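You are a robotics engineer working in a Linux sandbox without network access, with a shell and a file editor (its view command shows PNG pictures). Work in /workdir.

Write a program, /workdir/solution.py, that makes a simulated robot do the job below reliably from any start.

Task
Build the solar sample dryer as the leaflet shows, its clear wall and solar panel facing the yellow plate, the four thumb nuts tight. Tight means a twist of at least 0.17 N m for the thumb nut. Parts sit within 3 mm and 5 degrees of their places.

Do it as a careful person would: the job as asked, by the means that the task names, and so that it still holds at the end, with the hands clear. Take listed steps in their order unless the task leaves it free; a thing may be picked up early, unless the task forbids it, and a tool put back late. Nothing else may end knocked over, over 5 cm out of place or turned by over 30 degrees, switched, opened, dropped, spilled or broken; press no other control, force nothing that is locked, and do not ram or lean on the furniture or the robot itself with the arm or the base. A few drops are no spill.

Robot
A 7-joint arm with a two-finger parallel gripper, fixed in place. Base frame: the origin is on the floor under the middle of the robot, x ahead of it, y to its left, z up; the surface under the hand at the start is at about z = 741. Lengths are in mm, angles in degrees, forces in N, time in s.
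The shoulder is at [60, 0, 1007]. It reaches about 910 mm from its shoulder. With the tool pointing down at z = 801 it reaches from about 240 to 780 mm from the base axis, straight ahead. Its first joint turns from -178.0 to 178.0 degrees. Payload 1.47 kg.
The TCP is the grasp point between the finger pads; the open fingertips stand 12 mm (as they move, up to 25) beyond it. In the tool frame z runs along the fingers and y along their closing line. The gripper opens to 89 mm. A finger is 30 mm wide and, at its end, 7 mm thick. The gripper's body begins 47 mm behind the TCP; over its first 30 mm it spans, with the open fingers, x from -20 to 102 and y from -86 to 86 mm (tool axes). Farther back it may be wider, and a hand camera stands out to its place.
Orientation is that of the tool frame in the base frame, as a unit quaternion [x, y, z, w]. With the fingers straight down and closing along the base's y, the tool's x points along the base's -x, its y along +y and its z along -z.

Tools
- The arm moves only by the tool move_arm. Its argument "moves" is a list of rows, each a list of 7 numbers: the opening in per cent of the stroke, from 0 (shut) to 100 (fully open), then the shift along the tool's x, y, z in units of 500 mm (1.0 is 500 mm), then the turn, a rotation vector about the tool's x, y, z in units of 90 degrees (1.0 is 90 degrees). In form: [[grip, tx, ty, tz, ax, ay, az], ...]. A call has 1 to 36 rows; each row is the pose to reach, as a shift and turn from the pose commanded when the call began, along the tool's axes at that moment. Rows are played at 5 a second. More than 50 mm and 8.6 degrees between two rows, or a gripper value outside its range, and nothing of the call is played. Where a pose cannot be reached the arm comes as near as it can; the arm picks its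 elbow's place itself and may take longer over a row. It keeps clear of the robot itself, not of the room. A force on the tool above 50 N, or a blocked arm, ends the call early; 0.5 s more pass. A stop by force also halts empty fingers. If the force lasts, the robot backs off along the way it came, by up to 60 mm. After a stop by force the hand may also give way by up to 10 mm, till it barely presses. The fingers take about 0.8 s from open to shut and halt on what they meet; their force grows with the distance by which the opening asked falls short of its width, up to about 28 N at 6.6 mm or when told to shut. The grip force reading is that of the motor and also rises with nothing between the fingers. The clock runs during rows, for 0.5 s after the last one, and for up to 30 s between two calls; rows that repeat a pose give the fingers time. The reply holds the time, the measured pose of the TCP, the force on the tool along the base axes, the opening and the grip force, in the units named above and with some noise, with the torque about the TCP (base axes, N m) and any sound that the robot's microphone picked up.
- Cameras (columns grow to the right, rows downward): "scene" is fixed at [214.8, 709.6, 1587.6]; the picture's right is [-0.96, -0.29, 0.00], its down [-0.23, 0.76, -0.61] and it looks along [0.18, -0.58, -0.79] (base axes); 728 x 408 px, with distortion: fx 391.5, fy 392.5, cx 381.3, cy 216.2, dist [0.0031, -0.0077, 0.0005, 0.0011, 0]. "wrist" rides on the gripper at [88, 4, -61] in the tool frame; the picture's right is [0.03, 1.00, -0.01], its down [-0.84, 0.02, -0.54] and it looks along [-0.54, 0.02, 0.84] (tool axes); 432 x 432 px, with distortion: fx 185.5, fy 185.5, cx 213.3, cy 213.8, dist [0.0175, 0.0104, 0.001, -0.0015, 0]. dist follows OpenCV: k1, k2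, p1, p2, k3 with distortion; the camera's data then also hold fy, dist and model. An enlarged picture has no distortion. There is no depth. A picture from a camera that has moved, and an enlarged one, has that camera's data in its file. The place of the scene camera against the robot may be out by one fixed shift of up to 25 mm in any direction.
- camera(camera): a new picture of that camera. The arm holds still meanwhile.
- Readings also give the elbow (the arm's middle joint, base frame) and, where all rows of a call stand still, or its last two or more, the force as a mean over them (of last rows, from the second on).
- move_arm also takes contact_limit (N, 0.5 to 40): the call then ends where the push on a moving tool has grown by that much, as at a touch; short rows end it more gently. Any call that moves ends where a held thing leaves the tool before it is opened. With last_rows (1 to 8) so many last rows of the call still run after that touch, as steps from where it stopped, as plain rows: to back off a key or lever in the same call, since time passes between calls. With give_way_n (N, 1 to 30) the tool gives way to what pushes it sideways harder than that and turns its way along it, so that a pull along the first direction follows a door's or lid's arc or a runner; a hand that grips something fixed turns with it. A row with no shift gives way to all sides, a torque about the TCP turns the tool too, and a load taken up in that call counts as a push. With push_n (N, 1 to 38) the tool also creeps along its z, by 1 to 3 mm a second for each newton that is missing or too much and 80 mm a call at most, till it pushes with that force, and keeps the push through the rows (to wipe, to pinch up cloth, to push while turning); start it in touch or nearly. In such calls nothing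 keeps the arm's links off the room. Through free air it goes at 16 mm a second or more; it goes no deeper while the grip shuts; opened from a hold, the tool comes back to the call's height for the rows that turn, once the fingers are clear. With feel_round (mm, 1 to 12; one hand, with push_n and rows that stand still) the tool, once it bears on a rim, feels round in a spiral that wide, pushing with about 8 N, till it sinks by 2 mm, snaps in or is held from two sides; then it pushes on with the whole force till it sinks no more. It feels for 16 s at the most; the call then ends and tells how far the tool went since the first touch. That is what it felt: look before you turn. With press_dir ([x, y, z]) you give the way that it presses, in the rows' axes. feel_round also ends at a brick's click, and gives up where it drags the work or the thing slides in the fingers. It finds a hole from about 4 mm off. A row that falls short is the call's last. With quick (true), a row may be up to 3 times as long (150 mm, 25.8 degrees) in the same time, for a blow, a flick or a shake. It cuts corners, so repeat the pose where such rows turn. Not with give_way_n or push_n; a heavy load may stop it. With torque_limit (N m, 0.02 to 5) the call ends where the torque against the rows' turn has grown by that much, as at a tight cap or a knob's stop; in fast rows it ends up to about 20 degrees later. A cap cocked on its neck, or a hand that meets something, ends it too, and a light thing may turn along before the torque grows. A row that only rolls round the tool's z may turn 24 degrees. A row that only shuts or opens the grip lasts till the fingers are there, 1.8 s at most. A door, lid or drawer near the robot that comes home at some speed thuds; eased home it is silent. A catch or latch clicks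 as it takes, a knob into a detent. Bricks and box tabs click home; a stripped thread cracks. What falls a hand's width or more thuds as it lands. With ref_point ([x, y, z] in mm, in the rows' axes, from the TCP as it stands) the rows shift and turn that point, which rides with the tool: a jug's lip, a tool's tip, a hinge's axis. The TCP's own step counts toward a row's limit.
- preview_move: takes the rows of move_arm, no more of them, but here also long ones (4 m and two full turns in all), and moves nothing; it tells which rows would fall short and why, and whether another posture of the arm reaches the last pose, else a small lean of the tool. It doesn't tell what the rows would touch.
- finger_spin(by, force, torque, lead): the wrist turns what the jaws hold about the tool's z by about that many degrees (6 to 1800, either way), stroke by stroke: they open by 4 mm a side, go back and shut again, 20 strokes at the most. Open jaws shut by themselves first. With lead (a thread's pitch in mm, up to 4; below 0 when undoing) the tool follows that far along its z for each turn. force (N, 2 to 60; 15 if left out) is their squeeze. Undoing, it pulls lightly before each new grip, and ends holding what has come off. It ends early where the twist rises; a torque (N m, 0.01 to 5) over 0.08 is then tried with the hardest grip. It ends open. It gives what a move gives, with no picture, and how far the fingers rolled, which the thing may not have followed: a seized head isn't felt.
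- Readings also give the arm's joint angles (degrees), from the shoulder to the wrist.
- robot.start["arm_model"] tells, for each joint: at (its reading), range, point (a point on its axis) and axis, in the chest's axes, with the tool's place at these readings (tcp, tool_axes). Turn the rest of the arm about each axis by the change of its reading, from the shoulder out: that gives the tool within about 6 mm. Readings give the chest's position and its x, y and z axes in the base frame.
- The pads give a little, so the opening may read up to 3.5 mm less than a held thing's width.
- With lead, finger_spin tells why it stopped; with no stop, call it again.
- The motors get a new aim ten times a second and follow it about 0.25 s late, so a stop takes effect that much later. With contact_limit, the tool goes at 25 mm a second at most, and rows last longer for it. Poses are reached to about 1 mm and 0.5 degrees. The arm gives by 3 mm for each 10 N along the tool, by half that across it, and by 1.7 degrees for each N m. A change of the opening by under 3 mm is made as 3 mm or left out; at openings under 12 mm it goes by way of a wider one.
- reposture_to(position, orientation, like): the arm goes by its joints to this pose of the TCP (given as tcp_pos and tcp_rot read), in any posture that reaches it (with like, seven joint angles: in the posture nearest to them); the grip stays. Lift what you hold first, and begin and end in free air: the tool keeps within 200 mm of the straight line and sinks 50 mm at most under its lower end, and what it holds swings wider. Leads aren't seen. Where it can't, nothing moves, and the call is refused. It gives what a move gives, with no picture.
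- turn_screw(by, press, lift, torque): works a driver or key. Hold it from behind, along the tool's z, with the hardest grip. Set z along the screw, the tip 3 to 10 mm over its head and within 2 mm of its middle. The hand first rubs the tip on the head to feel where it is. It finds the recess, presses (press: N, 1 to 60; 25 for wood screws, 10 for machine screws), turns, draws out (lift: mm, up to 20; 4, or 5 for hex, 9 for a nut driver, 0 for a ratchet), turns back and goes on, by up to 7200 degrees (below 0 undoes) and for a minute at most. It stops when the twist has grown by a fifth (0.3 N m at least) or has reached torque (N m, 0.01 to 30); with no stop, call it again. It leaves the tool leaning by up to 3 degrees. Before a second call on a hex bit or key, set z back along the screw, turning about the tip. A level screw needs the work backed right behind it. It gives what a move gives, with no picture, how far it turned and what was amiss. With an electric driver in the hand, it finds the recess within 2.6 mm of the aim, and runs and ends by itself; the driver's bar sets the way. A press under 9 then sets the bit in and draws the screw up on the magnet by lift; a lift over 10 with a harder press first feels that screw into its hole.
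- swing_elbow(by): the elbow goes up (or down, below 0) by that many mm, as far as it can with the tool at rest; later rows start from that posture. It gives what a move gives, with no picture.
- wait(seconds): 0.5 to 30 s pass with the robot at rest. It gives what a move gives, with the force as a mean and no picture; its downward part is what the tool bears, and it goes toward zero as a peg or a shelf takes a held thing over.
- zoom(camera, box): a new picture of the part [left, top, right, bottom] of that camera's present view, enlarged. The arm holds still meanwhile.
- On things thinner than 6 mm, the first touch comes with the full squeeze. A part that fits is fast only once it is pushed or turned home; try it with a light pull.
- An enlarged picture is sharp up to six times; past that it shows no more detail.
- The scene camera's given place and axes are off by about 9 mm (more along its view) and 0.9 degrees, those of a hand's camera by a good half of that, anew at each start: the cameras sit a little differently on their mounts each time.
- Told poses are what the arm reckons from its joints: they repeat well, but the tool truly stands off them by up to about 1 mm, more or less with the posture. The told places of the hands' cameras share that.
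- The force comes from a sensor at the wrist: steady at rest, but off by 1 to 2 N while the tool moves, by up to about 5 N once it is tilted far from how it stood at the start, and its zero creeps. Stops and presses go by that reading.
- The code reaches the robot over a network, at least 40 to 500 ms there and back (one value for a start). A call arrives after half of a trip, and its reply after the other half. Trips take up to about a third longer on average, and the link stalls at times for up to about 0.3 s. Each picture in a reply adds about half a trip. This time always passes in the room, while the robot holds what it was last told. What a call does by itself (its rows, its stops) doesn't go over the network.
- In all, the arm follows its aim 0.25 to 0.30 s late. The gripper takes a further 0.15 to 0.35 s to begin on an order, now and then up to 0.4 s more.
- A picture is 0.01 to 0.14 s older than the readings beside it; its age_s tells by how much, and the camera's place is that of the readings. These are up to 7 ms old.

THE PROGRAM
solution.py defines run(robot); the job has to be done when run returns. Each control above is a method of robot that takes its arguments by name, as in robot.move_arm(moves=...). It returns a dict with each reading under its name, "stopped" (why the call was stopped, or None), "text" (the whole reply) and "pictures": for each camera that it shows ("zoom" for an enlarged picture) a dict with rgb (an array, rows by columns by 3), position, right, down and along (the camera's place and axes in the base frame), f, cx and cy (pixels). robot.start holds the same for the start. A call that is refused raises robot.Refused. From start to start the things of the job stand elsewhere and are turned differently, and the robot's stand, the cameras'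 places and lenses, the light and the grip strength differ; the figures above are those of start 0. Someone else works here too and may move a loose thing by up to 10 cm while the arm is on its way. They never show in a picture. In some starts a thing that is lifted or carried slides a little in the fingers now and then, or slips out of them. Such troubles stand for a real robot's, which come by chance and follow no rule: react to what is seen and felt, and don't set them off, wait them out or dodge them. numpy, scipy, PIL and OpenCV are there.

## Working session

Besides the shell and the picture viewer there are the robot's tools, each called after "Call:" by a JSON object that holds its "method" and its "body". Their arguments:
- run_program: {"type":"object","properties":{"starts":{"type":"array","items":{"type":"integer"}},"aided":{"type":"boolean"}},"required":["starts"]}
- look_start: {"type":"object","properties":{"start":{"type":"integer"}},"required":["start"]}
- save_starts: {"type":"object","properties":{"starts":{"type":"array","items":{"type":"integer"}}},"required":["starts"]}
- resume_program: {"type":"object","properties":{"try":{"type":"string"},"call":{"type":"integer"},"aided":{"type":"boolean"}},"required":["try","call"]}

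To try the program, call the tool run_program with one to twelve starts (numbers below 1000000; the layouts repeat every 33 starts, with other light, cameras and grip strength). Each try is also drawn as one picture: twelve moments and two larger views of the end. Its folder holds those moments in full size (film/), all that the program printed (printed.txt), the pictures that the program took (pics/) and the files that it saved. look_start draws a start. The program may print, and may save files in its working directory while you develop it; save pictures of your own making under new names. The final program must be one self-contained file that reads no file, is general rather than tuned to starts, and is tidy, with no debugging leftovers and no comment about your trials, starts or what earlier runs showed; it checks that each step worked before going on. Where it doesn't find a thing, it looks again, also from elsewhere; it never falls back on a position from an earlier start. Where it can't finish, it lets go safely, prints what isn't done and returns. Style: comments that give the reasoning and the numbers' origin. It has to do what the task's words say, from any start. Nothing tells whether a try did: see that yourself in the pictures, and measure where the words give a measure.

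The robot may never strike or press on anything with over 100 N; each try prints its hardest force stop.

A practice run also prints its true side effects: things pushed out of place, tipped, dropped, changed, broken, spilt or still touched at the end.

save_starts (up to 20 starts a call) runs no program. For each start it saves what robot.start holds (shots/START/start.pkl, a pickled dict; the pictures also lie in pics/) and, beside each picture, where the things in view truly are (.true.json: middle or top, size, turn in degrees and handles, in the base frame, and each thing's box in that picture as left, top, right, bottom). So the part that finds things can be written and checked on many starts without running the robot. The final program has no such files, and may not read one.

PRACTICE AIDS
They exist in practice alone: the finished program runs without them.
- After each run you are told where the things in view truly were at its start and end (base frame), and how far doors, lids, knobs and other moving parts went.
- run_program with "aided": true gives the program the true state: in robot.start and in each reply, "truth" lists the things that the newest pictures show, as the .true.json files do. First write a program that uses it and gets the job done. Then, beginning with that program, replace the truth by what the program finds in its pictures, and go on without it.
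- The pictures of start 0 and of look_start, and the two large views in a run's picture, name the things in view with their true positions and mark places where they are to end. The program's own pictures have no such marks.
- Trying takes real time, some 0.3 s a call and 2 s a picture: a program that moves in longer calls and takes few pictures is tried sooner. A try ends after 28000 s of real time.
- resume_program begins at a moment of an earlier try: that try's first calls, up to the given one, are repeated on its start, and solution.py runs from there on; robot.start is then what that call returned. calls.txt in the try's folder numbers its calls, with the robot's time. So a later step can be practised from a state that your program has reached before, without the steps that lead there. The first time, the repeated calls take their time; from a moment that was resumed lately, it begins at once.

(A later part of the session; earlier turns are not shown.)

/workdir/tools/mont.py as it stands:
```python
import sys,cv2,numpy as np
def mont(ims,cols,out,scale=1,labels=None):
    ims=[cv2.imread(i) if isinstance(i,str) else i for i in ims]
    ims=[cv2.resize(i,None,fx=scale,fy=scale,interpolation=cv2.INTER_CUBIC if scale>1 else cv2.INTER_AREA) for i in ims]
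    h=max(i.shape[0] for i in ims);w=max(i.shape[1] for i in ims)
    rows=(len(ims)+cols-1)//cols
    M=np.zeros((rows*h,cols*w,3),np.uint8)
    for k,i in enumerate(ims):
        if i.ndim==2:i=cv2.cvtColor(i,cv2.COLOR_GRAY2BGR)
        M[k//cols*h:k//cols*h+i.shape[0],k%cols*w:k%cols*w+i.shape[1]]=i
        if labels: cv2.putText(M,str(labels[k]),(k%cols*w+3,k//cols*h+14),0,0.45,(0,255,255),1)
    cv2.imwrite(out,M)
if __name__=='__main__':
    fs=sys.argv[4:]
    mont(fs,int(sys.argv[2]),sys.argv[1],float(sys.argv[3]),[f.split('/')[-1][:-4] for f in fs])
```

Call:
{"method": "run_program", "body": {"starts": [133,134,136,139,140,142,143,144,146,147,148,150], "aided": true}}

```text
start 133: the program ran to its end; ended at 1909 s after 607 calls; force stops 0; side effects: none; picture: runs/032_start133/film.png
truly, at the start (base frame, mm): dryer base middle [493.0, 299.0, 802.0], turned -45.0 degrees; grooved post middle [380.0, 151.0, 786.0], turned 140.0 degrees; grooved post middle [463.0, 106.0, 786.0], turned -150.0 degrees; grooved post middle [619.0, 199.0, 786.0], turned 27.0 degrees; grooved post middle [420.0, 77.0, 786.0], turned -44.0 degrees; louvred wall middle [354.0, 460.0, 787.0], turned -47.0 degrees; louvred wall middle [379.0, 483.0, 787.0], turned -47.0 degrees; clear wall middle [403.0, 506.0, 787.0], turned -47.0 degrees; black wall middle [428.0, 530.0, 787.0], turned -47.0 degrees; drying screen middle [247.0, 341.0, 759.0], turned -35.0 degrees; drying screen middle [122.0, 504.0, 759.0], turned -136.0 degrees; dryer roof middle [592.0, 1.0, 754.0], turned 138.0 degrees; dryer fan middle [773.0, 186.0, 755.0], turned 40.0 degrees; square mast middle [772.0, -67.0, 782.0], turned -47.0 degrees; solar panel middle [780.0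, 72.0, 763.0], turned -92.0 degrees; thumb nut middle [351.0, 380.0, 748.0], turned -112.0 degrees
truly, at the end (base frame, mm): dryer base middle [492.0, 299.0, 802.0], turned -45.0 degrees; grooved post middle [479.0, 398.0, 802.0], turned 137.0 degrees; grooved post middle [393.0, 312.0, 802.0], turned -135.0 degrees; grooved post middle [506.0, 199.0, 802.0], turned -46.0 degrees; louvred wall middle [437.0, 356.0, 804.0], turned -136.0 degrees; clear wall middle [449.0, 257.0, 804.0], turned 135.0 degrees; drying screen middle [492.0, 299.0, 780.0], turned 135.0 degrees; drying screen middle [493.0, 300.0, 816.0], turned 135.0 degrees; dryer roof middle [491.0, 298.0, 859.0], turned -45.0 degrees; dryer fan middle [492.0, 298.0, 866.0], turned 45.0 degrees; square mast middle [531.0, 339.0, 888.0], turned 45.0 degrees; solar panel middle [531.0, 338.0, 928.0], turned -45.0 degrees; thumb nut middle [479.0, 399.0, 859.0], turned 40.0 degrees; thumb nut middle [393.0, 312.0, 859.0], turned -57.0 degrees; thumb nut middle [505.0, 199.0, 859.0], turned 86.0 degrees; thumb nut middle [592.0, 285.0, 859.0], turned 142.0 degrees

start 134: the program ran to its end; ended at 1812 s after 674 calls; force stops 0; side effects: none; picture: runs/032_start134/film.png
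truly, at the start (base frame, mm): dryer base middle [548.0, 258.0, 814.0], turned 173.0 degrees; grooved post middle [483.0, 122.0, 797.0], turned 79.0 degrees; grooved post middle [300.0, -210.0, 797.0], turned 96.0 degrees; grooved post middle [381.0, 188.0, 797.0], turned -109.0 degrees; grooved post middle [390.0, 126.0, 797.0], turned 17.0 degrees; louvred wall middle [491.0, 470.0, 797.0], turned -94.0 degrees; louvred wall middle [527.0, 467.0, 797.0], turned -94.0 degrees; clear wall middle [563.0, 465.0, 797.0], turned -94.0 degrees; black wall middle [599.0, 463.0, 797.0], turned -94.0 degrees; drying screen middle [346.0, 452.0, 768.0], turned -82.0 degrees; drying screen middle [413.0, 718.0, 768.0], turned 135.0 degrees; dryer roof middle [360.0, -44.0, 762.0], turned 15.0 degrees; dryer fan middle [718.0, -111.0, 763.0], turned 104.0 degrees; square mast middle [390.0, -195.0, 793.0], turned -94.0 degrees; solar panel middle [472.0, -244.0, 772.0], turned -174.0 degrees; thumb nut middle [266.0, 418.0, 756.0], turned -6.0 degrees
truly, at the end (base frame, mm): dryer base middle [547.0, 258.0, 814.0], turned 172.0 degrees; grooved post middle [472.0, 333.0, 814.0], turned -98.0 degrees; grooved post middle [455.0, 205.0, 814.0], turned 171.0 degrees; grooved post middle [640.0, 311.0, 814.0], turned -8.0 degrees; louvred wall middle [464.0, 269.0, 815.0], turned -98.0 degrees; clear wall middle [556.0, 322.0, 815.0], turned 172.0 degrees; drying screen middle [548.0, 258.0, 790.0], turned 172.0 degrees; drying screen middle [548.0, 258.0, 828.0], turned 172.0 degrees; dryer roof middle [548.0, 258.0, 874.0], turned 172.0 degrees; dryer fan middle [548.0, 258.0, 881.0], turned 83.0 degrees; square mast middle [540.0, 199.0, 904.0], turned -97.0 degrees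; solar panel middle [540.0, 200.0, 947.0], turned 173.0 degrees; thumb nut middle [472.0, 334.0, 874.0], turned -29.0 degrees; thumb nut middle [640.0, 311.0, 874.0], turned 10.0 degrees; thumb nut middle [623.0, 182.0, 874.0], turned 171.0 degrees; thumb nut middle [455.0, 205.0, 874.0], turned -141.0 degrees

start 136: the program ran to its end; ended at 1807 s after 652 calls; force stops 0; side effects: none; picture: runs/032_start136/film.png
truly, at the start (base frame, mm): dryer base middle [390.0, 460.0, 809.0], turned 33.0 degrees; grooved post middle [738.0, 195.0, 793.0], turned -38.0 degrees; grooved post middle [735.0, -10.0, 793.0], turned -17.0 degrees; grooved post middle [231.0, 251.0, 793.0], turned 62.0 degrees; grooved post middle [578.0, 9.0, 793.0], turned 136.0 degrees; louvred wall middle [212.0, 540.0, 794.0], turned -44.0 degrees; louvred wall middle [235.0, 564.0, 794.0], turned -44.0 degrees; clear wall middle [259.0, 588.0, 794.0], turned -44.0 degrees; black wall middle [282.0, 612.0, 794.0], turned -44.0 degrees; drying screen middle [147.0, 424.0, 767.0], turned -52.0 degrees; drying screen middle [-81.0, 611.0, 767.0], turned 107.0 degrees; dryer roof middle [473.0, 126.0, 761.0], turned -36.0 degrees; dryer fan middle [555.0, 314.0, 762.0], turned 151.0 degrees; square mast middle [661.0, 56.0, 790.0], turned -26.0 degrees; solar panel middle [700.0, 287.0, 770.0], turned 35.0 degrees; thumb nut middle [210.0, 474.0, 756.0], turned 114.0 degrees
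truly, at the end (base frame, mm): dryer base middle [390.0, 460.0, 809.0], turned 33.0 degrees; grooved post middle [290.0, 467.0, 809.0], turned -54.0 degrees; grooved post middle [423.0, 554.0, 809.0], turned 121.0 degrees; grooved post middle [357.0, 366.0, 809.0], turned 122.0 degrees; louvred wall middle [324.0, 417.0, 811.0], turned -57.0 degrees; black wall middle [357.0, 511.0, 811.0], turned -147.0 degrees; drying screen middle [390.0, 460.0, 823.0], turned 34.0 degrees; dryer roof middle [389.0, 460.0, 866.0], turned 33.0 degrees; dryer fan middle [389.0, 460.0, 872.0], turned 123.0 degrees; square mast middle [358.0, 506.0, 894.0], turned 33.0 degrees; solar panel middle [358.0, 505.0, 933.0], turned 33.0 degrees; thumb nut middle [423.0, 554.0, 866.0], turned 79.0 degrees; thumb nut middle [290.0, 467.0, 866.0], turned -35.0 degrees; thumb nut middle [357.0, 366.0, 866.0], turned -60.0 degrees; thumb nut middle [489.0, 453.0, 866.0], turned -37.0 degrees; leaflet middle [598.0, 600.0, 873.0], turned -44.0 degrees

start 139: the program ran to its end; ended at 1876 s after 690 calls; force stops 0; side effects: none; picture: runs/032_start139/film.png
truly, at the start (base frame, mm): dryer base middle [551.0, 398.0, 806.0], turned -116.0 degrees; grooved post middle [428.0, 185.0, 790.0], turned 53.0 degrees; grooved post middle [693.0, -10.0, 790.0], turned -128.0 degrees; grooved post middle [709.0, 285.0, 790.0], turned 57.0 degrees; grooved post middle [871.0, 11.0, 790.0], turned 32.0 degrees; louvred wall middle [316.0, 569.0, 790.0], turned -44.0 degrees; louvred wall middle [340.0, 594.0, 790.0], turned -44.0 degrees; clear wall middle [363.0, 618.0, 790.0], turned -44.0 degrees; black wall middle [387.0, 642.0, 790.0], turned -44.0 degrees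; drying screen middle [213.0, 494.0, 763.0], turned 106.0 degrees; drying screen middle [186.0, 717.0, 763.0], turned 80.0 degrees; dryer roof middle [594.0, 126.0, 757.0], turned -59.0 degrees; dryer fan middle [734.0, 183.0, 758.0], turned 151.0 degrees; square mast middle [755.0, 60.0, 786.0], turned -44.0 degrees; solar panel middle [880.0, 199.0, 766.0], turned -116.0 degrees; thumb nut middle [396.0, 425.0, 752.0], turned -113.0 degrees
truly, at the end (base frame, mm): dryer base middle [551.0, 397.0, 806.0], turned -116.0 degrees; grooved post middle [531.0, 496.0, 806.0], turned -25.0 degrees; grooved post middle [460.0, 352.0, 806.0], turned -25.0 degrees; clear wall middle [495.0, 424.0, 807.0], turned -116.0 degrees; drying screen middle [550.0, 397.0, 784.0], turned 64.0 degrees; drying screen middle [551.0, 397.0, 820.0], turned 63.0 degrees; dryer roof middle [551.0, 397.0, 863.0], turned -116.0 degrees; dryer fan middle [552.0, 397.0, 870.0], turned -116.0 degrees; square mast middle [602.0, 372.0, 892.0], turned -26.0 degrees; solar panel middle [601.0, 372.0, 932.0], turned -116.0 degrees; thumb nut middle [641.0, 442.0, 863.0], turned -139.0 degrees; thumb nut middle [570.0, 297.0, 863.0], turned 34.0 degrees; thumb nut middle [460.0, 352.0, 863.0], turned 71.0 degrees; thumb nut middle [531.0, 496.0, 863.0], turned 42.0 degrees; leaflet middle [715.0, 636.0, 871.0], turned -47.0 degrees

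start 140: the program ran to its end; ended at 2110 s after 706 calls; force stops 0; side effects: none; picture: runs/032_start140/film.png
truly, at the start (base frame, mm): dryer base middle [505.0, 309.0, 808.0], turned -42.0 degrees; grooved post middle [648.0, 341.0, 791.0], turned -28.0 degrees; grooved post middle [432.0, 145.0, 791.0], turned -11.0 degrees; grooved post middle [632.0, 174.0, 791.0], turned -81.0 degrees; grooved post middle [749.0, 24.0, 791.0], turned 170.0 degrees; louvred wall middle [384.0, 520.0, 792.0], turned -57.0 degrees; louvred wall middle [414.0, 540.0, 792.0], turned -57.0 degrees; clear wall middle [444.0, 559.0, 792.0], turned -57.0 degrees; black wall middle [475.0, 578.0, 792.0], turned -57.0 degrees; drying screen middle [295.0, 412.0, 763.0], turned -67.0 degrees; drying screen middle [285.0, 689.0, 763.0], turned -105.0 degrees; dryer roof middle [563.0, 15.0, 757.0], turned -48.0 degrees; dryer fan middle [713.0, 155.0, 758.0], turned -158.0 degrees; square mast middle [699.0, -74.0, 787.0], turned -57.0 degrees; solar panel middle [831.0, -43.0, 763.0], turned -64.0 degrees; thumb nut middle [316.0, 217.0, 751.0], turned -178.0 degrees
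truly, at the end (base frame, mm): dryer base middle [505.0, 309.0, 808.0], turned -42.0 degrees; grooved post middle [611.0, 300.0, 808.0], turned -44.0 degrees; grooved post middle [398.0, 317.0, 808.0], turned -43.0 degrees; grooved post middle [524.0, 204.0, 808.0], turned -132.0 degrees; louvred wall middle [567.0, 252.0, 810.0], turned -132.0 degrees; clear wall middle [461.0, 261.0, 810.0], turned 138.0 degrees; drying screen middle [504.0, 309.0, 785.0], turned 138.0 degrees; drying screen middle [505.0, 309.0, 823.0], turned 138.0 degrees; dryer roof middle [505.0, 309.0, 868.0], turned -42.0 degrees; dryer fan middle [505.0, 309.0, 875.0], turned -132.0 degrees; square mast middle [545.0, 353.0, 899.0], turned -42.0 degrees; solar panel middle [544.0, 352.0, 941.0], turned -42.0 degrees; thumb nut middle [399.0, 317.0, 868.0], turned 121.0 degrees; thumb nut middle [611.0, 300.0, 868.0], turned 108.0 degrees; thumb nut middle [485.0, 413.0, 868.0], turned -87.0 degrees; thumb nut middle [524.0, 204.0, 868.0], turned -102.0 degrees

start 142: the program ran to its end; ended at 1894 s after 614 calls; force stops 0; side effects: none; picture: runs/032_start142/film.png
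truly, at the start (base frame, mm): dryer base middle [528.0, -204.0, 791.0], turned 173.0 degrees; grooved post middle [354.0, -190.0, 775.0], turned -61.0 degrees; grooved post middle [575.0, -344.0, 775.0], turned 84.0 degrees; grooved post middle [678.0, -376.0, 775.0], turned -86.0 degrees; grooved post middle [308.0, -297.0, 775.0], turned 99.0 degrees; louvred wall middle [510.0, 92.0, 776.0], turned -90.0 degrees; louvred wall middle [543.0, 92.0, 776.0], turned -90.0 degrees; clear wall middle [610.0, 92.0, 776.0], turned -90.0 degrees; black wall middle [576.0, 92.0, 776.0], turned -90.0 degrees; drying screen middle [331.0, 69.0, 749.0], turned 98.0 degrees; drying screen middle [383.0, 324.0, 749.0], turned 23.0 degrees; dryer roof middle [406.0, -404.0, 743.0], turned 68.0 degrees; dryer fan middle [573.0, -496.0, 744.0], turned 117.0 degrees; square mast middle [453.0, -578.0, 772.0], turned -90.0 degrees; solar panel middle [390.0, -640.0, 752.0], turned 9.0 degrees; thumb nut middle [320.0, -153.0, 738.0], turned 90.0 degrees
truly, at the end (base frame, mm): dryer base middle [528.0, -203.0, 791.0], turned 172.0 degrees; grooved post middle [442.0, -252.0, 791.0], turned -8.0 degrees; grooved post middle [597.0, -274.0, 791.0], turned 83.0 degrees; grooved post middle [614.0, -154.0, 791.0], turned -98.0 degrees; grooved post middle [458.0, -133.0, 791.0], turned 172.0 degrees; louvred wall middle [450.0, -192.0, 793.0], turned 82.0 degrees; black wall middle [520.0, -263.0, 793.0], turned 172.0 degrees; drying screen middle [528.0, -203.0, 805.0], turned -8.0 degrees; dryer roof middle [528.0, -203.0, 847.0], turned 172.0 degrees; dryer fan middle [529.0, -203.0, 854.0], turned 172.0 degrees; square mast middle [521.0, -258.0, 876.0], turned -8.0 degrees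; solar panel middle [521.0, -257.0, 915.0], turned 172.0 degrees; thumb nut middle [441.0, -253.0, 847.0], turned -100.0 degrees; thumb nut middle [598.0, -274.0, 847.0], turned 90.0 degrees; thumb nut middle [458.0, -133.0, 847.0], turned -88.0 degrees; thumb nut middle [614.0, -154.0, 847.0], turned -149.0 degrees

start 143: the program ran to its end; ended at 2012 s after 622 calls; force stops 0; side effects: none; picture: runs/032_start143/film.png
truly, at the start (base frame, mm): dryer base middle [398.0, 334.0, 798.0], turned -41.0 degrees; grooved post middle [640.0, 383.0, 781.0], turned -150.0 degrees; grooved post middle [501.0, 439.0, 781.0], turned 30.0 degrees; grooved post middle [689.0, 212.0, 781.0], turned -103.0 degrees; grooved post middle [495.0, 206.0, 781.0], turned -64.0 degrees; louvred wall middle [218.0, 523.0, 782.0], turned -38.0 degrees; louvred wall middle [241.0, 552.0, 782.0], turned -38.0 degrees; clear wall middle [263.0, 580.0, 782.0], turned -38.0 degrees; black wall middle [285.0, 608.0, 782.0], turned -38.0 degrees; drying screen middle [117.0, 454.0, 753.0], turned -71.0 degrees; drying screen middle [-3.0, 613.0, 753.0], turned -121.0 degrees; dryer roof middle [563.0, 111.0, 747.0], turned -137.0 degrees; dryer fan middle [571.0, 296.0, 748.0], turned 5.0 degrees; square mast middle [710.0, 65.0, 777.0], turned -38.0 degrees; solar panel middle [857.0, 124.0, 756.0], turned 54.0 degrees; thumb nut middle [320.0, 213.0, 741.0], turned -128.0 degrees
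truly, at the end (base frame, mm): dryer base middle [398.0, 334.0, 798.0], turned -41.0 degrees; grooved post middle [292.0, 341.0, 798.0], turned -130.0 degrees; grooved post middle [505.0, 326.0, 798.0], turned 46.0 degrees; grooved post middle [419.0, 230.0, 798.0], turned -42.0 degrees; louvred wall middle [462.0, 278.0, 800.0], turned -131.0 degrees; clear wall middle [356.0, 285.0, 800.0], turned 139.0 degrees; drying screen middle [398.0, 334.0, 812.0], turned 139.0 degrees; dryer roof middle [398.0, 335.0, 858.0], turned -41.0 degrees; dryer fan middle [398.0, 335.0, 865.0], turned 48.0 degrees; square mast middle [438.0, 380.0, 889.0], turned 49.0 degrees; solar panel middle [437.0, 379.0, 931.0], turned -42.0 degrees; thumb nut middle [505.0, 326.0, 858.0], turned -11.0 degrees; thumb nut middle [378.0, 439.0, 858.0], turned 73.0 degrees; thumb nut middle [292.0, 341.0, 858.0], turned -117.0 degrees; thumb nut middle [419.0, 229.0, 858.0], turned -71.0 degrees; leaflet middle [516.0, 655.0, 866.0], turned -29.0 degrees

start 144: the program ran to its end; ended at 1701 s after 593 calls; force stops 0; side effects: none; picture: runs/032_start144/film.png
truly, at the start (base frame, mm): dryer base middle [471.0, 56.0, 794.0], turned -157.0 degrees; grooved post middle [611.0, -235.0, 778.0], turned 46.0 degrees; grooved post middle [750.0, -294.0, 778.0], turned 10.0 degrees; grooved post middle [667.0, -121.0, 778.0], turned -157.0 degrees; grooved post middle [574.0, -21.0, 778.0], turned -152.0 degrees; louvred wall middle [438.0, 315.0, 779.0], turned -76.0 degrees; louvred wall middle [471.0, 324.0, 779.0], turned -76.0 degrees; clear wall middle [504.0, 332.0, 779.0], turned -76.0 degrees; black wall middle [537.0, 341.0, 779.0], turned -76.0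 degrees; drying screen middle [335.0, 258.0, 752.0], turned 103.0 degrees; drying screen middle [380.0, 507.0, 752.0], turned -30.0 degrees; dryer roof middle [464.0, -191.0, 746.0], turned -81.0 degrees; dryer fan middle [598.0, -140.0, 747.0], turned 65.0 degrees; square mast middle [550.0, -348.0, 775.0], turned -76.0 degrees; solar panel middle [704.0, -197.0, 755.0], turned 86.0 degrees; thumb nut middle [339.0, -46.0, 740.0], turned 113.0 degrees
truly, at the end (base frame, mm): dryer base middle [471.0, 56.0, 794.0], turned -156.0 degrees; grooved post middle [374.0, 80.0, 794.0], turned -65.0 degrees; grooved post middle [569.0, 32.0, 794.0], turned -154.0 degrees; grooved post middle [422.0, -32.0, 794.0], turned -67.0 degrees; louvred wall middle [399.0, 24.0, 796.0], turned 113.0 degrees; black wall middle [497.0, 0.0, 796.0], turned -156.0 degrees; drying screen middle [471.0, 56.0, 808.0], turned 23.0 degrees; dryer roof middle [472.0, 56.0, 851.0], turned -156.0 degrees; dryer fan middle [472.0, 57.0, 858.0], turned 114.0 degrees; square mast middle [494.0, 4.0, 880.0], turned 24.0 degrees; solar panel middle [494.0, 5.0, 919.0], turned -157.0 degrees; thumb nut middle [423.0, -32.0, 851.0], turned 23.0 degrees; thumb nut middle [373.0, 80.0, 851.0], turned -134.0 degrees; thumb nut middle [569.0, 32.0, 851.0], turned -41.0 degrees; thumb nut middle [520.0, 144.0, 851.0], turned 119.0 degrees; leaflet middle [755.0, 257.0, 858.0], turned -80.0 degrees

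start 146: the program ran to its end; ended at 1616 s after 590 calls; force stops 0; side effects: none; picture: runs/032_start146/film.png
truly, at the start (base frame, mm): dryer base middle [449.0, 230.0, 793.0], turned -65.0 degrees; grooved post middle [606.0, 160.0, 777.0], turned 125.0 degrees; grooved post middle [685.0, 239.0, 777.0], turned 18.0 degrees; grooved post middle [586.0, 113.0, 777.0], turned -46.0 degrees; grooved post middle [373.0, 78.0, 777.0], turned -162.0 degrees; louvred wall middle [451.0, 458.0, 778.0], turned -75.0 degrees; louvred wall middle [484.0, 466.0, 778.0], turned -75.0 degrees; clear wall middle [548.0, 484.0, 778.0], turned 105.0 degrees; black wall middle [516.0, 475.0, 778.0], turned 105.0 degrees; drying screen middle [337.0, 414.0, 751.0], turned 159.0 degrees; drying screen middle [299.0, 637.0, 751.0], turned 142.0 degrees; dryer roof middle [483.0, -62.0, 745.0], turned -90.0 degrees; dryer fan middle [751.0, -7.0, 746.0], turned -54.0 degrees; square mast middle [570.0, -204.0, 773.0], turned -75.0 degrees; solar panel middle [712.0, -184.0, 754.0], turned -35.0 degrees; thumb nut middle [444.0, 592.0, 739.0], turned 117.0 degrees
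truly, at the end (base frame, mm): dryer base middle [448.0, 230.0, 793.0], turned -64.0 degrees; grooved post middle [468.0, 327.0, 793.0], turned 26.0 degrees; grooved post middle [428.0, 133.0, 793.0], turned -63.0 degrees; grooved post middle [359.0, 275.0, 793.0], turned -155.0 degrees; louvred wall middle [413.0, 300.0, 794.0], turned -154.0 degrees; clear wall middle [393.0, 204.0, 794.0], turned 116.0 degrees; drying screen middle [447.0, 230.0, 771.0], turned 116.0 degrees; drying screen middle [447.0, 230.0, 806.0], turned 116.0 degrees; dryer roof middle [447.0, 230.0, 849.0], turned -64.0 degrees; dryer fan middle [447.0, 230.0, 856.0], turned -64.0 degrees; square mast middle [497.0, 255.0, 877.0], turned -64.0 degrees; solar panel middle [496.0, 254.0, 916.0], turned -64.0 degrees; thumb nut middle [359.0, 275.0, 849.0], turned 71.0 degrees; thumb nut middle [537.0, 185.0, 849.0], turned -143.0 degrees; thumb nut middle [468.0, 327.0, 849.0], turned -20.0 degrees; thumb nut middle [428.0, 133.0, 849.0], turned -37.0 degrees

start 147: the program ran to its end; ended at 1528 s after 566 calls; force stops 0; side effects: none; picture: runs/032_start147/film.png
truly, at the start (base frame, mm): dryer base middle [564.0, 227.0, 806.0], turned -66.0 degrees; grooved post middle [871.0, 101.0, 789.0], turned -165.0 degrees; grooved post middle [476.0, -40.0, 789.0], turned 124.0 degrees; grooved post middle [755.0, 177.0, 789.0], turned 81.0 degrees; grooved post middle [625.0, -216.0, 789.0], turned -28.0 degrees; louvred wall middle [414.0, 430.0, 790.0], turned -54.0 degrees; louvred wall middle [443.0, 450.0, 790.0], turned -54.0 degrees; clear wall middle [471.0, 470.0, 790.0], turned -54.0 degrees; black wall middle [499.0, 491.0, 790.0], turned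 -54.0 degrees; drying screen middle [324.0, 310.0, 762.0], turned -24.0 degrees; drying screen middle [272.0, 630.0, 762.0], turned 135.0 degrees; dryer roof middle [629.0, -66.0, 756.0], turned -35.0 degrees; dryer fan middle [799.0, 70.0, 757.0], turned 57.0 degrees; square mast middle [759.0, -147.0, 785.0], turned -54.0 degrees; solar panel middle [895.0, -172.0, 765.0], turned 12.0 degrees; thumb nut middle [427.0, 87.0, 750.0], turned 40.0 degrees
truly, at the end (base frame, mm): dryer base middle [564.0, 227.0, 806.0], turned -66.0 degrees; grooved post middle [473.0, 277.0, 806.0], turned 113.0 degrees; grooved post middle [655.0, 177.0, 806.0], turned 111.0 degrees; grooved post middle [540.0, 126.0, 806.0], turned 23.0 degrees; louvred wall middle [597.0, 151.0, 807.0], turned -156.0 degrees; clear wall middle [506.0, 201.0, 807.0], turned -66.0 degrees; drying screen middle [564.0, 227.0, 783.0], turned 114.0 degrees; drying screen middle [564.0, 227.0, 820.0], turned 114.0 degrees; dryer roof middle [564.0, 226.0, 865.0], turned -66.0 degrees; dryer fan middle [564.0, 227.0, 871.0], turned 114.0 degrees; square mast middle [617.0, 250.0, 894.0], turned 24.0 degrees; solar panel middle [616.0, 250.0, 935.0], turned -66.0 degrees; thumb nut middle [473.0, 277.0, 865.0], turned 72.0 degrees; thumb nut middle [539.0, 126.0, 865.0], turned -109.0 degrees; thumb nut middle [655.0, 177.0, 864.0], turned -71.0 degrees; thumb nut middle [589.0, 328.0, 864.0], turned 93.0 degrees

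start 148: the program ran to its end; ended at 1655 s after 568 calls; force stops 0; side effects: none; picture: runs/032_start148/film.png
truly, at the start (base frame, mm): dryer base middle [283.0, 469.0, 801.0], turned -36.0 degrees; grooved post middle [391.0, 541.0, 785.0], turned -127.0 degrees; grooved post middle [539.0, 159.0, 785.0], turned 173.0 degrees; grooved post middle [106.0, 371.0, 785.0], turned 116.0 degrees; grooved post middle [730.0, 265.0, 785.0], turned -103.0 degrees; louvred wall middle [72.0, 633.0, 786.0], turned -33.0 degrees; louvred wall middle [91.0, 662.0, 786.0], turned -33.0 degrees; clear wall middle [109.0, 690.0, 786.0], turned -33.0 degrees; black wall middle [128.0, 718.0, 786.0], turned -33.0 degrees; drying screen middle [37.0, 482.0, 759.0], turned -122.0 degrees; drying screen middle [-112.0, 678.0, 759.0], turned 40.0 degrees; dryer roof middle [430.0, 257.0, 753.0], turned -41.0 degrees; dryer fan middle [681.0, 511.0, 754.0], turned 117.0 degrees; square mast middle [601.0, 219.0, 782.0], turned -33.0 degrees; solar panel middle [689.0, 360.0, 758.0], turned -13.0 degrees; thumb nut middle [188.0, 387.0, 747.0], turned 0.0 degrees
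truly, at the end (base frame, mm): dryer base middle [282.0, 469.0, 801.0], turned -36.0 degrees; grooved post middle [383.0, 471.0, 801.0], turned -128.0 degrees; grooved post middle [182.0, 467.0, 801.0], turned -127.0 degrees; grooved post middle [254.0, 566.0, 801.0], turned 56.0 degrees; grooved post middle [310.0, 373.0, 801.0], turned -37.0 degrees; louvred wall middle [346.0, 421.0, 803.0], turned -126.0 degrees; clear wall middle [246.0, 420.0, 803.0], turned -36.0 degrees; drying screen middle [282.0, 469.0, 779.0], turned -37.0 degrees; drying screen middle [282.0, 469.0, 815.0], turned 144.0 degrees; dryer roof middle [282.0, 469.0, 858.0], turned -36.0 degrees; dryer fan middle [282.0, 469.0, 865.0], turned -126.0 degrees; square mast middle [315.0, 514.0, 887.0], turned -36.0 degrees; solar panel middle [314.0, 514.0, 926.0], turned -37.0 degrees; thumb nut middle [254.0, 566.0, 858.0], turned -68.0 degrees; thumb nut middle [182.0, 467.0, 858.0], turned -26.0 degrees; thumb nut middle [383.0, 471.0, 858.0], turned -112.0 degrees

start 150: the program ran to its end; ended at 1898 s after 578 calls; force stops 0; side effects: none; picture: runs/032_start150/film.png
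truly, at the start (base frame, mm): dryer base middle [461.0, 32.0, 805.0], turned 10.0 degrees; grooved post middle [561.0, -68.0, 788.0], turned -128.0 degrees; grooved post middle [604.0, 7.0, 788.0], turned 23.0 degrees; grooved post middle [565.0, -156.0, 788.0], turned 47.0 degrees; grooved post middle [657.0, -94.0, 788.0], turned -47.0 degrees; louvred wall middle [462.0, 300.0, 789.0], turned -82.0 degrees; louvred wall middle [497.0, 304.0, 789.0], turned -82.0 degrees; clear wall middle [532.0, 309.0, 789.0], turned -82.0 degrees; black wall middle [567.0, 314.0, 789.0], turned -82.0 degrees; drying screen middle [351.0, 227.0, 760.0], turned -65.0 degrees; drying screen middle [333.0, 432.0, 760.0], turned 116.0 degrees; dryer roof middle [408.0, -236.0, 754.0], turned 105.0 degrees; dryer fan middle [660.0, -176.0, 755.0], turned -13.0 degrees; square mast middle [498.0, -372.0, 784.0], turned -82.0 degrees; solar panel middle [617.0, -438.0, 764.0], turned -148.0 degrees; thumb nut middle [650.0, 49.0, 749.0], turned 165.0 degrees
truly, at the end (base frame, mm): dryer base middle [460.0, 32.0, 805.0], turned 10.0 degrees; grooved post middle [368.0, 80.0, 805.0], turned -78.0 degrees; grooved post middle [531.0, 109.0, 805.0], turned 8.0 degrees; grooved post middle [390.0, -44.0, 805.0], turned 100.0 degrees; louvred wall middle [379.0, 19.0, 806.0], turned 100.0 degrees; black wall middle [449.0, 95.0, 806.0], turned -170.0 degrees; drying screen middle [460.0, 32.0, 819.0], turned 10.0 degrees; dryer roof middle [460.0, 33.0, 864.0], turned 10.0 degrees; dryer fan middle [460.0, 33.0, 871.0], turned 10.0 degrees; square mast middle [450.0, 91.0, 894.0], turned 10.0 degrees; solar panel middle [451.0, 90.0, 935.0], turned 10.0 degrees; thumb nut middle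 [531.0, 109.0, 864.0], turned -66.0 degrees; thumb nut middle [553.0, -16.0, 864.0], turned -69.0 degrees; thumb nut middle [368.0, 80.0, 864.0], turned 73.0 degrees; thumb nut middle [390.0, -45.0, 864.0], turned 0.0 degrees; leaflet middle [822.0, 96.0, 871.0], turned -77.0 degrees
```

```bash
cd /workdir; grep -E "SABOT|TROUBLE|Stopped|built|stopped|caught|met " runs/032_start*/printed.txt | cut -c10-200; cat dev/final_err.py; python dev/final_err.py 032; ls runs/032_start133 | grep -v '^d[0-9]'
```

```text
start133/printed.txt: 211.3 TROUBLE the nut is not where it was seen
start133/printed.txt:The dryer is built and its four nuts are tight.
start134/printed.txt: 646.1 stopped stopped in row 6: the held thing left the tool; the commanded pose is now the measured one [45.   4.8] [-0.5  0.6  0.3] 
start134/printed.txt: 646.1 TROUBLE the nut slipped out
start134/printed.txt:1233.5 TROUBLE the nut is not where it was seen
start134/printed.txt:1275.1 stopped stopped in row 5: the held thing left the tool; the commanded pose is now the measured one [124.7   3.1] [-0.5 -0.1 -0.4] 
start134/printed.txt:1275.1 TROUBLE the nut slipped out
start134/printed.txt:1351.8 TROUBLE the nut is not where it was seen
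start134/printed.txt:The dryer is built and its four nuts are tight.
start136/printed.txt: 278.9 stopped stopped in row 7: the held thing left the tool; the commanded pose is now the measured one [186.4   5. ] [-0.2 -0.2 -0.4] 
start136/printed.txt: 278.9 TROUBLE the post slipped out
start136/printed.txt: 479.8 TROUBLE the louvred wall slipped out
start136/printed.txt: 480.4 stopped stopped in row 1: the held thing left the tool; the commanded pose is now the measured one [82.3  0.4] [-0.3 -0.7 -0.3] 
start136/printed.txt:1334.0 stopped stopped in row 1: the held thing left the tool; the commanded pose is now the measured one [0.8 0.1] [-0.5  0.2 -0.3] 
start136/printed.txt:1334.0 TROUBLE the nut slipped out
start136/printed.txt:The dryer is built and its four nuts are tight.
start139/printed.txt:1181.4 stopped stopped in row 11: the torque grew by the amount asked; the commanded pose is now the measured one [1.7 0.9] [ 0.4  1.7 -0.4] 
start139/printed.txt:1654.2 stopped stopped in row 3: the torque grew by the amount asked; the commanded pose is now the measured one [ 3.6 98. ] [-2.1 -0.2 -0.5] 
start139/printed.txt:The dryer is built and its four nuts are tight.
start140/printed.txt:The dryer is built and its four nuts are tight.
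start142/printed.txt:The dryer is built and its four nuts are tight.
start143/printed.txt:1762.0 TROUBLE the fan is not where it was seen
start143/printed.txt:The dryer is built and its four nuts are tight.
start144/printed.txt:The dryer is built and its four nuts are tight.
start146/printed.txt: 988.0 stopped stopped in row 6: the held thing left the tool; the commanded pose is now the measured one [215.    2.6] [0.5 0.  0.3] 
start146/printed.txt: 988.0 TROUBLE the nut slipped out
start146/printed.txt:The dryer is built and its four nuts are tight.
start147/printed.txt:The dryer is built and its four nuts are tight.
start148/printed.txt:The dryer is built and its four nuts are tight.
start150/printed.txt:The dryer is built and its four nuts are tight.
"""final_err.py RUN: true seat errors (base axes, mm) from the last checkpoint's truth (aided runs)."""
exec(open('dev/off.py').read())
for d in sorted(glob.glob(f'runs/{sys.argv[1]}_start*')):
    s=pickle.load(open(d+'/checkpoints.pkl','rb'))[-1];T=s['truth'];b=[t for t in T if t['name']=='dryer base'][-1];sc=b['size'][0]/210
    B=shift(*b['centre'][:2],b['foot_top_z'][0])@turn(z=b['yaw']);S=make_shapes(sc);o=[]
    for n,p,_ in STEPS:
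        m=apply(scaled(raised(p,-THREAD*(n=='nut')),sc),S[n].middle);c=[(apply(inv(B),t['centre'])-m,t) for t in T if NAMES.get(t['name'],t['name'])==n]
        if c:
            e,t=min(c,key=lambda e:np.linalg.norm(e[0]))
            if np.linalg.norm(e)<10 and (np.linalg.norm(e)>1.5 or n in('panel','mast')):o.append('%s%s t%.1f y%.1f'%(n,e.round(1),t['tilt'],wrap(t['yaw']-b['yaw'],90)))
    print(d[5:],'%.3f %.3f'%(sc,s['scale']),*o)
032_start133 0.943 0.944 black wall[2.1 0.2 0.8] t0.0 y0.0 louvred wall[0.9 1.4 0.8] t0.0 y-1.0 screen[-0.   1.4  0.5] t0.0 y0.0 clear wall[-0.7  1.2  0.8] t0.0 y0.0 mast[-0.7 -0.7  0.4] t0.0 y0.0
032_start134 1.000 0.997 mast[-1.3 -0.6 -0.5] t0.0 y0.0
032_start136 0.933 0.935 mast[-1.2  0.8 -0.1] t0.0 y0.0
032_start139 0.948 0.947 mast[ 0.1 -0.1 -0.4] t0.0 y0.0
032_start140 0.995 0.995 mast[ 0.3 -0.3  0.2] t0.0 y0.0
032_start142 0.929 0.929 mast[-0.7 -0.3  0.6] t0.0 y0.0
032_start143 0.995 0.996 post[ 1.4 -0.5 -0.2] t0.0 y-3.0 post[ 0.6  1.4 -0.2] t0.0 y2.0 nut[ 1.4 -0.5 -0.4] t0.0 y30.0 mast[0.7 0.5 0.2] t0.0 y0.0
032_start144 0.938 0.941 clear wall[-2.2 -0.5  0.1] t0.0 y0.0 mast[-0.8  1.   0.1] t0.0 y-1.0
032_start146 0.929 0.931 mast[-0.1 -1.2 -0.4] t0.0 y0.0
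032_start147 0.971 0.969 mast[ 0.5 -0.5 -0.1] t0.0 y0.0
032_start148 0.938 0.939 mast[1.1 0.1 0.1] t0.0 y0.0
032_start150 0.976 0.978 louvred wall[ 0.9  1.3 -0.4] t0.0 y0.0 mast[0.4 1.3 0.2] t0.0 y1.0
calls.txt
checkpoints.pkl
film
film.png
k01_survey.pkl
k02_round.pkl
pics
printed.txt
solution.py
```

View /workdir/runs/032_start140/film.png

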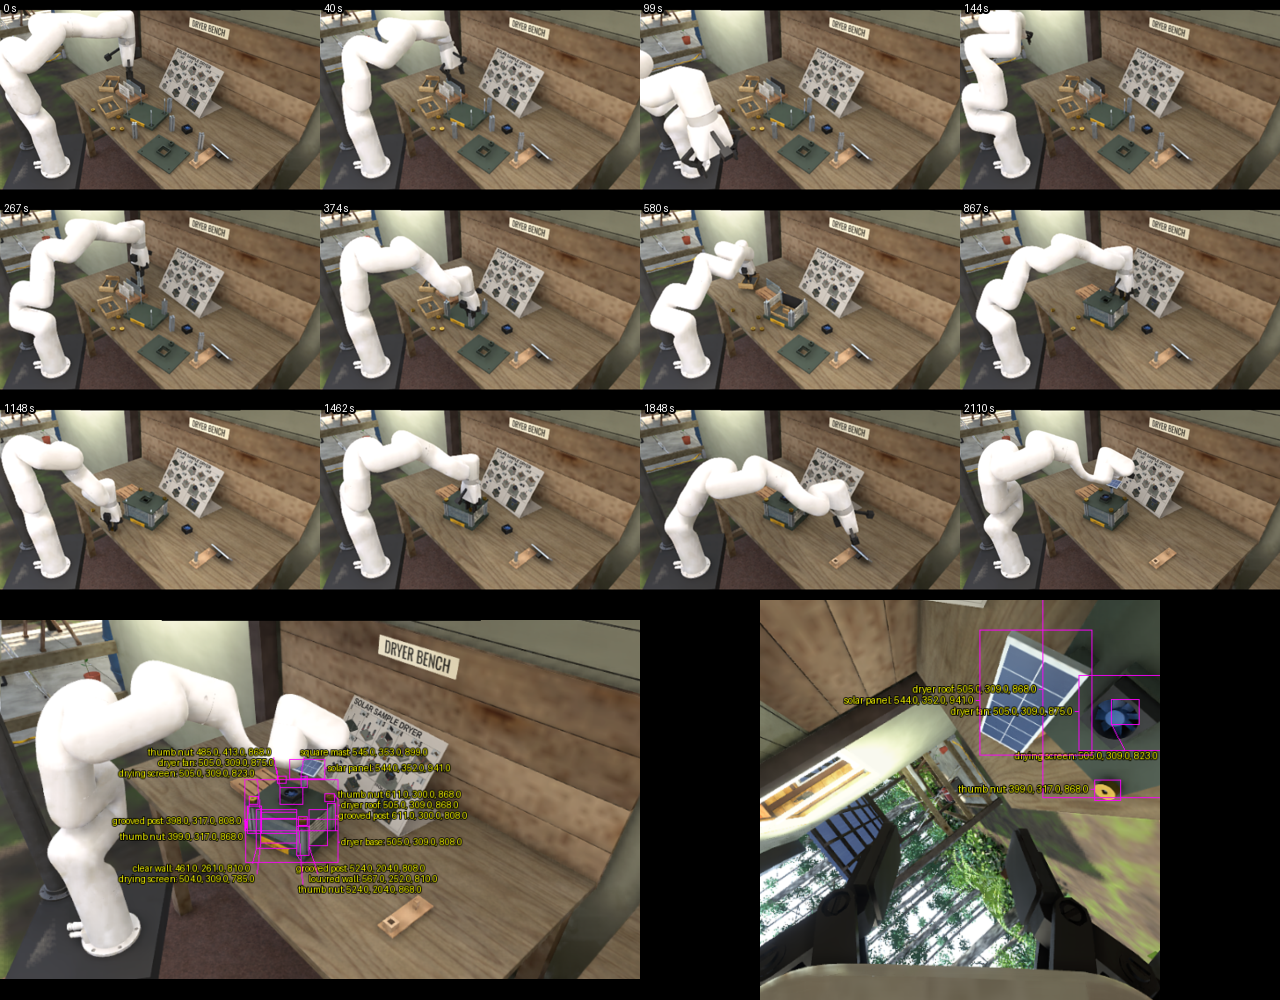

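```bash
cd /workdir; ls v | grep -i -E "leaf|louv|wall" | head -20; cat tools/lg.sh; tools/lg.sh 032 134 1150 1420 170; echo; tools/lg.sh 032 136 465 530 170; tools/lg.sh 032 139 1640 1700 170
```

```text
leaf0.png
#!/bin/bash
# lg.sh run start from to : compact log lines between two sim times
awk -v a=$3 -v b=$4 '$1+0>=a && $1+0<=b && $1 ~ /^[0-9.]+$/' runs/$1_start$2/printed.txt | sed -E 's/np.float64//g; s/array//g; s/ +/ /g; s/\[ /[/g; s/ \]/]/g; s/[(),]//g; s/-?0\. /0 /g; s/\. / /g; s/\.\]/]/g; s/; the commanded pose is now the measured one//' | cut -c1-${5:-170}
1218.5 spin the twist at the wrist rose to the torque asked for 813.0 [-0.03 -0.05 -0.03] []
1222.8 host [0.1 -0.1 -0.3 -0] [0.81 0.9]
1222.8 align [-0.03 0.08 0.23] 0.74
1222.8 placed 0.87 0.87 [0.11 0.04]
1222.8 nut down [0.47 0.25]
1222.8 STEP nut
1222.8 plan nut [0 0 0.2 [64 465 778 0 0 -5] 13 0 0.1 [39 530 902 0 0 -13]]
1231.5 look nut [0 -0.2 0 0 0 0] [0.92]
1233.5 look nut [0 0 0 0 0 -3.6] [0.94 -0]
1233.5 TROUBLE the nut is not where it was seen
1236.1 reposture [37 0 26.7 120 0.1 59.9 -4.6]
1249.6 keep 3 round
1249.6 found nut [[284 326 756] 0 [0.91 6]]
1249.6 plan nut [0 0 0.2 [56 396 778 0 0 -5] 15 0 0.1 [39 530 902 0 0 -13]]
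1264.6 look nut [-0.1 0.2 0 0 0 -3.6] [0.94]
1266.6 look nut [-0.1 0 -0.1 0 0 -0] [0.89 0.93]
1271.7 width 23.9 24.34 [0.04 0.46 -0.57]
1275.1 stopped stopped in row 5: the held thing left the tool [124.7 3.1] [-0.5 -0.1 -0.4] 
1275.1 TROUBLE the nut slipped out
1286.6 keep 4 round
1286.6 found nut [[317 310 756] 180 [0.64 6]]
1286.6 plan nut [0 76 1.8 [50 413 779 -2 -35 -3] 133 76 4.0 [62 550 776 -55 -2 92] 133 35 3.1 [58 550 778 45 -2 -92] 22 35 2.3 [41 535 899 -43 -14 -72]]
1318.1 look nut [0 0.1 -0.2 0 0 0] [0.86]
1320.1 look nut [0 0.1 0 0 0 0] [0.78 0.87]
1325.3 width 22.8 24.34 [-0.29 0.33 0.27]
1334.0 hold [0 -0.2 -0.2 -0.1 -0.7 0.1] 0.81 0.81 [0 -0.2 -0.7]
1336.5 down [2.9 5.2 -1 0.6 0.2 -0.3] [-0.1 0.2 -0.1]
1341.3 plan nut [0 12 1.8 [58 550 779 35 -2 -92] 21 12 2.6 [40 533 901 -52 -17 -72]]
1351.8 look nut [-4.6 2.3 1.6 -4.4 -4.3 -0.1] [0.14]
1351.8 TROUBLE the nut is not where it was seen
1357.7 reposture [20.3 -22.6 25.2 136.2 16.4 41.4 -13.5]
1368.5 keep 5 round
1368.5 found nut [[319 483 756] 0 [0.92 6]]
1368.5 plan nut [0 0 0.2 [62 548 778 0 0 7] 18 0 0.1 [39 530 901 0 0 -13]]
1385.3 look nut [0.3 -0.2 0 0 0 -3.6] [0.94]
1387.2 look nut [0 0 -0.2 0 0 -0] [0.88 0.87]
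1392.1 width 23.9 24.34 [-0.31 0.44 -0.3]
1396.8 host [-0.3 -0.3 0.3 -0] [0.75 1.02]
1399.8 hold [0 -0.1 0.4 0 -0.1 0] 0.96 0.97 [-0.5 1 -0.5]
1399.8 pin [0.59 0.02 0 -0.17 -0.43 -0] 0.49
1404.1 down [0.3 -0.1 -0.6 0 0 -0.2] [0.2 0.1 -0.4]
1404.1 host [0.3 0.1 -0.1 0.1] [0.75 0.88]
1407.1 hold [-0.5 0 -0.1 0 0 -0] 1.0 1.0 [-0.5 -0.1 -0]
1414.2 host [-0.1 0.4 0.2 0] [0.73 0.89]
1414.2 align [-0.23 0.28 -0.23] 0.72
1414.2 placed 0.86 0.86 [0.47 0.16]
1414.2 sits nut [0.4 -0.2 0 -0.1 0 0] 0.43 0.12

 466.2 host [-0.5 -0.2 -0.2 0.1] [0.66 1.23]
 466.2 align [1.67 0.22 -0.77] 0.76
 466.2 placed 0.8 0.69 [1.09 0.08]
 466.2 sits louvred wall [0.1 -0.7 0.4 0 0 -0.1] 0.86 0.08
 466.2 STEP louvred wall
 466.2 plan louvred wall [0 0 0.2 [73 591 835 0 0 -63] 30 0 0.2 [52 641 851 0 0 -72]]
 470.5 look louvred wall [-0.9 -0.3 0.3 0 0.3 0.2] [0.84]
 472.5 look louvred wall [0.3 0.3 -0.3 0.2 -0.1 -0.1] [0.84 0.81]
 478.2 width 3.6 3.65 [-0.35 -0.45 -0.14]
 479.8 TROUBLE the louvred wall slipped out
 480.4 stopped stopped in row 1: the held thing left the tool [82.3 0.4] [-0.3 -0.7 -0.3] 
 487.2 true up [1.86 0.33]
 488.1 trued [0.98 0.33]
 494.1 keep 3 round
 494.1 found louvred wall [[233 562 794] 6 [0.76 4.06]]
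 494.1 plan louvred wall [0 0 0.4 [73 584 834 -3 5 117] 30 0 0.2 [52 641 850 0 0 -72]]
 513.8 look louvred wall [0.4 -0.4 0.3 -0.1 -0.2 -0.1] [0.92]
 515.8 look louvred wall [-0.6 0.6 -0.4 0.2 0.2 0.2] [0.87 0.83]
 521.1 width 3.6 3.65 [-1.27 -1.34 -0.43]
1654.2 stopped stopped in row 3: the torque grew by the amount asked [3.6 98] [-2.1 -0.2 -0.5] 
1671.0 spin the twist at the wrist rose to the torque asked for 10.0 [0.07 -0.15 0.01] []
1692.1 spin the twist at the wrist rose to the torque asked for 21.0 [0.02 -0.08 0.01] []
```

View /workdir/v/leaf0.png

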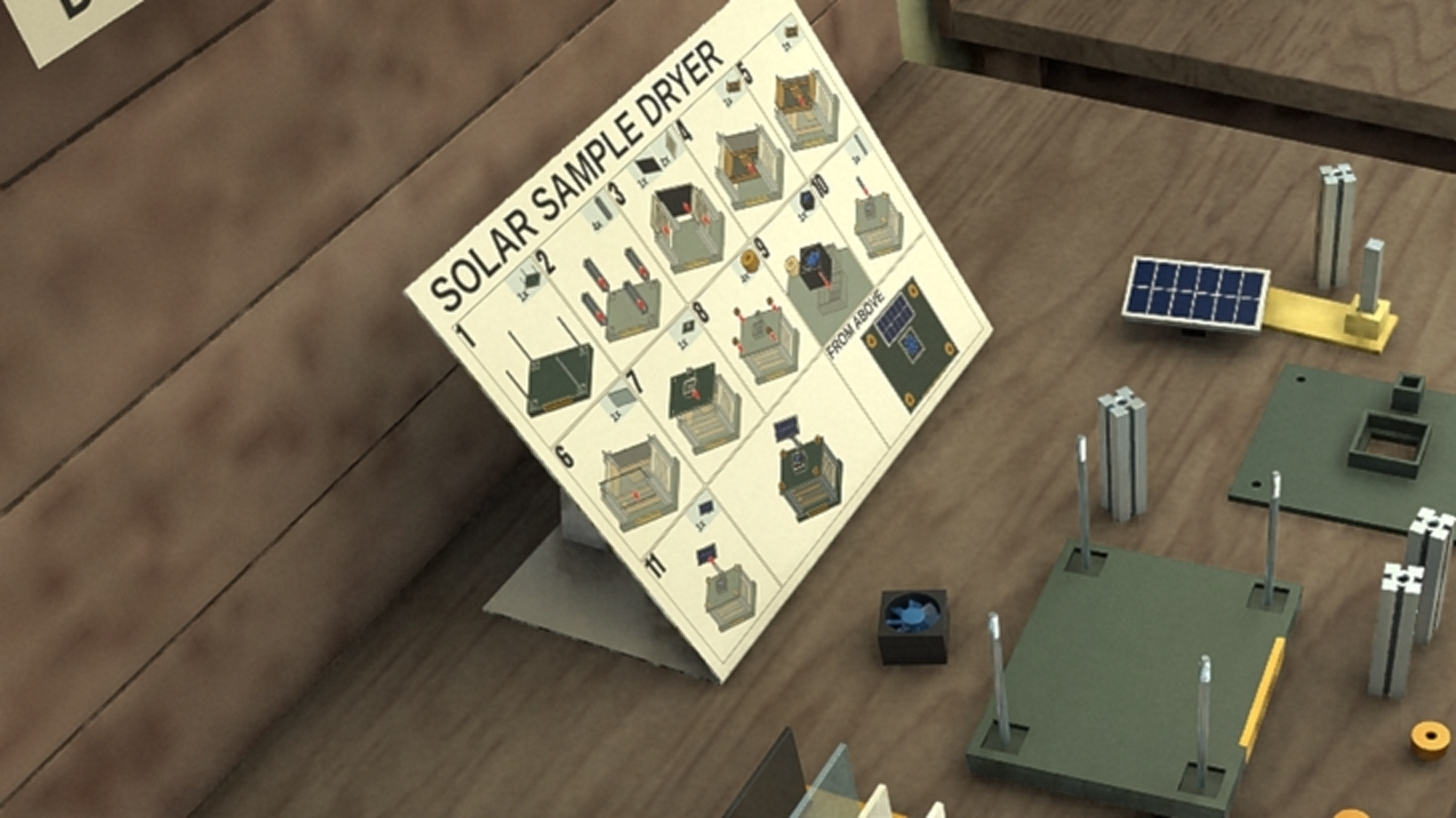

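```bash
cd /workdir && ls runs/032_start150 | grep -E "louv|clear|black" ; python tools/mont.py v/c9_louv.png 3 0.55 $(ls runs/032_start150/*pick_louv* runs/032_start150/*over_louv* | head -6)
```

```text
d021_pick_black_wall.jpg
d022_over_black_wall.jpg
d023_over_black_wall.jpg
d024_sits_black_wall.jpg
d025_sits_black_wall.jpg
d026_pick_louvred_wall.jpg
d027_over_louvred_wall.jpg
d028_over_louvred_wall.jpg
d029_sits_louvred_wall.jpg
d030_sits_louvred_wall.jpg
d031_pick_louvred_wall.jpg
d032_over_louvred_wall.jpg
d033_over_louvred_wall.jpg
d034_sits_louvred_wall.jpg
d035_sits_louvred_wall.jpg
d048_pick_clear_wall.jpg
d049_over_clear_wall.jpg
d050_over_clear_wall.jpg
d051_sits_clear_wall.jpg
d052_sits_clear_wall.jpg
```

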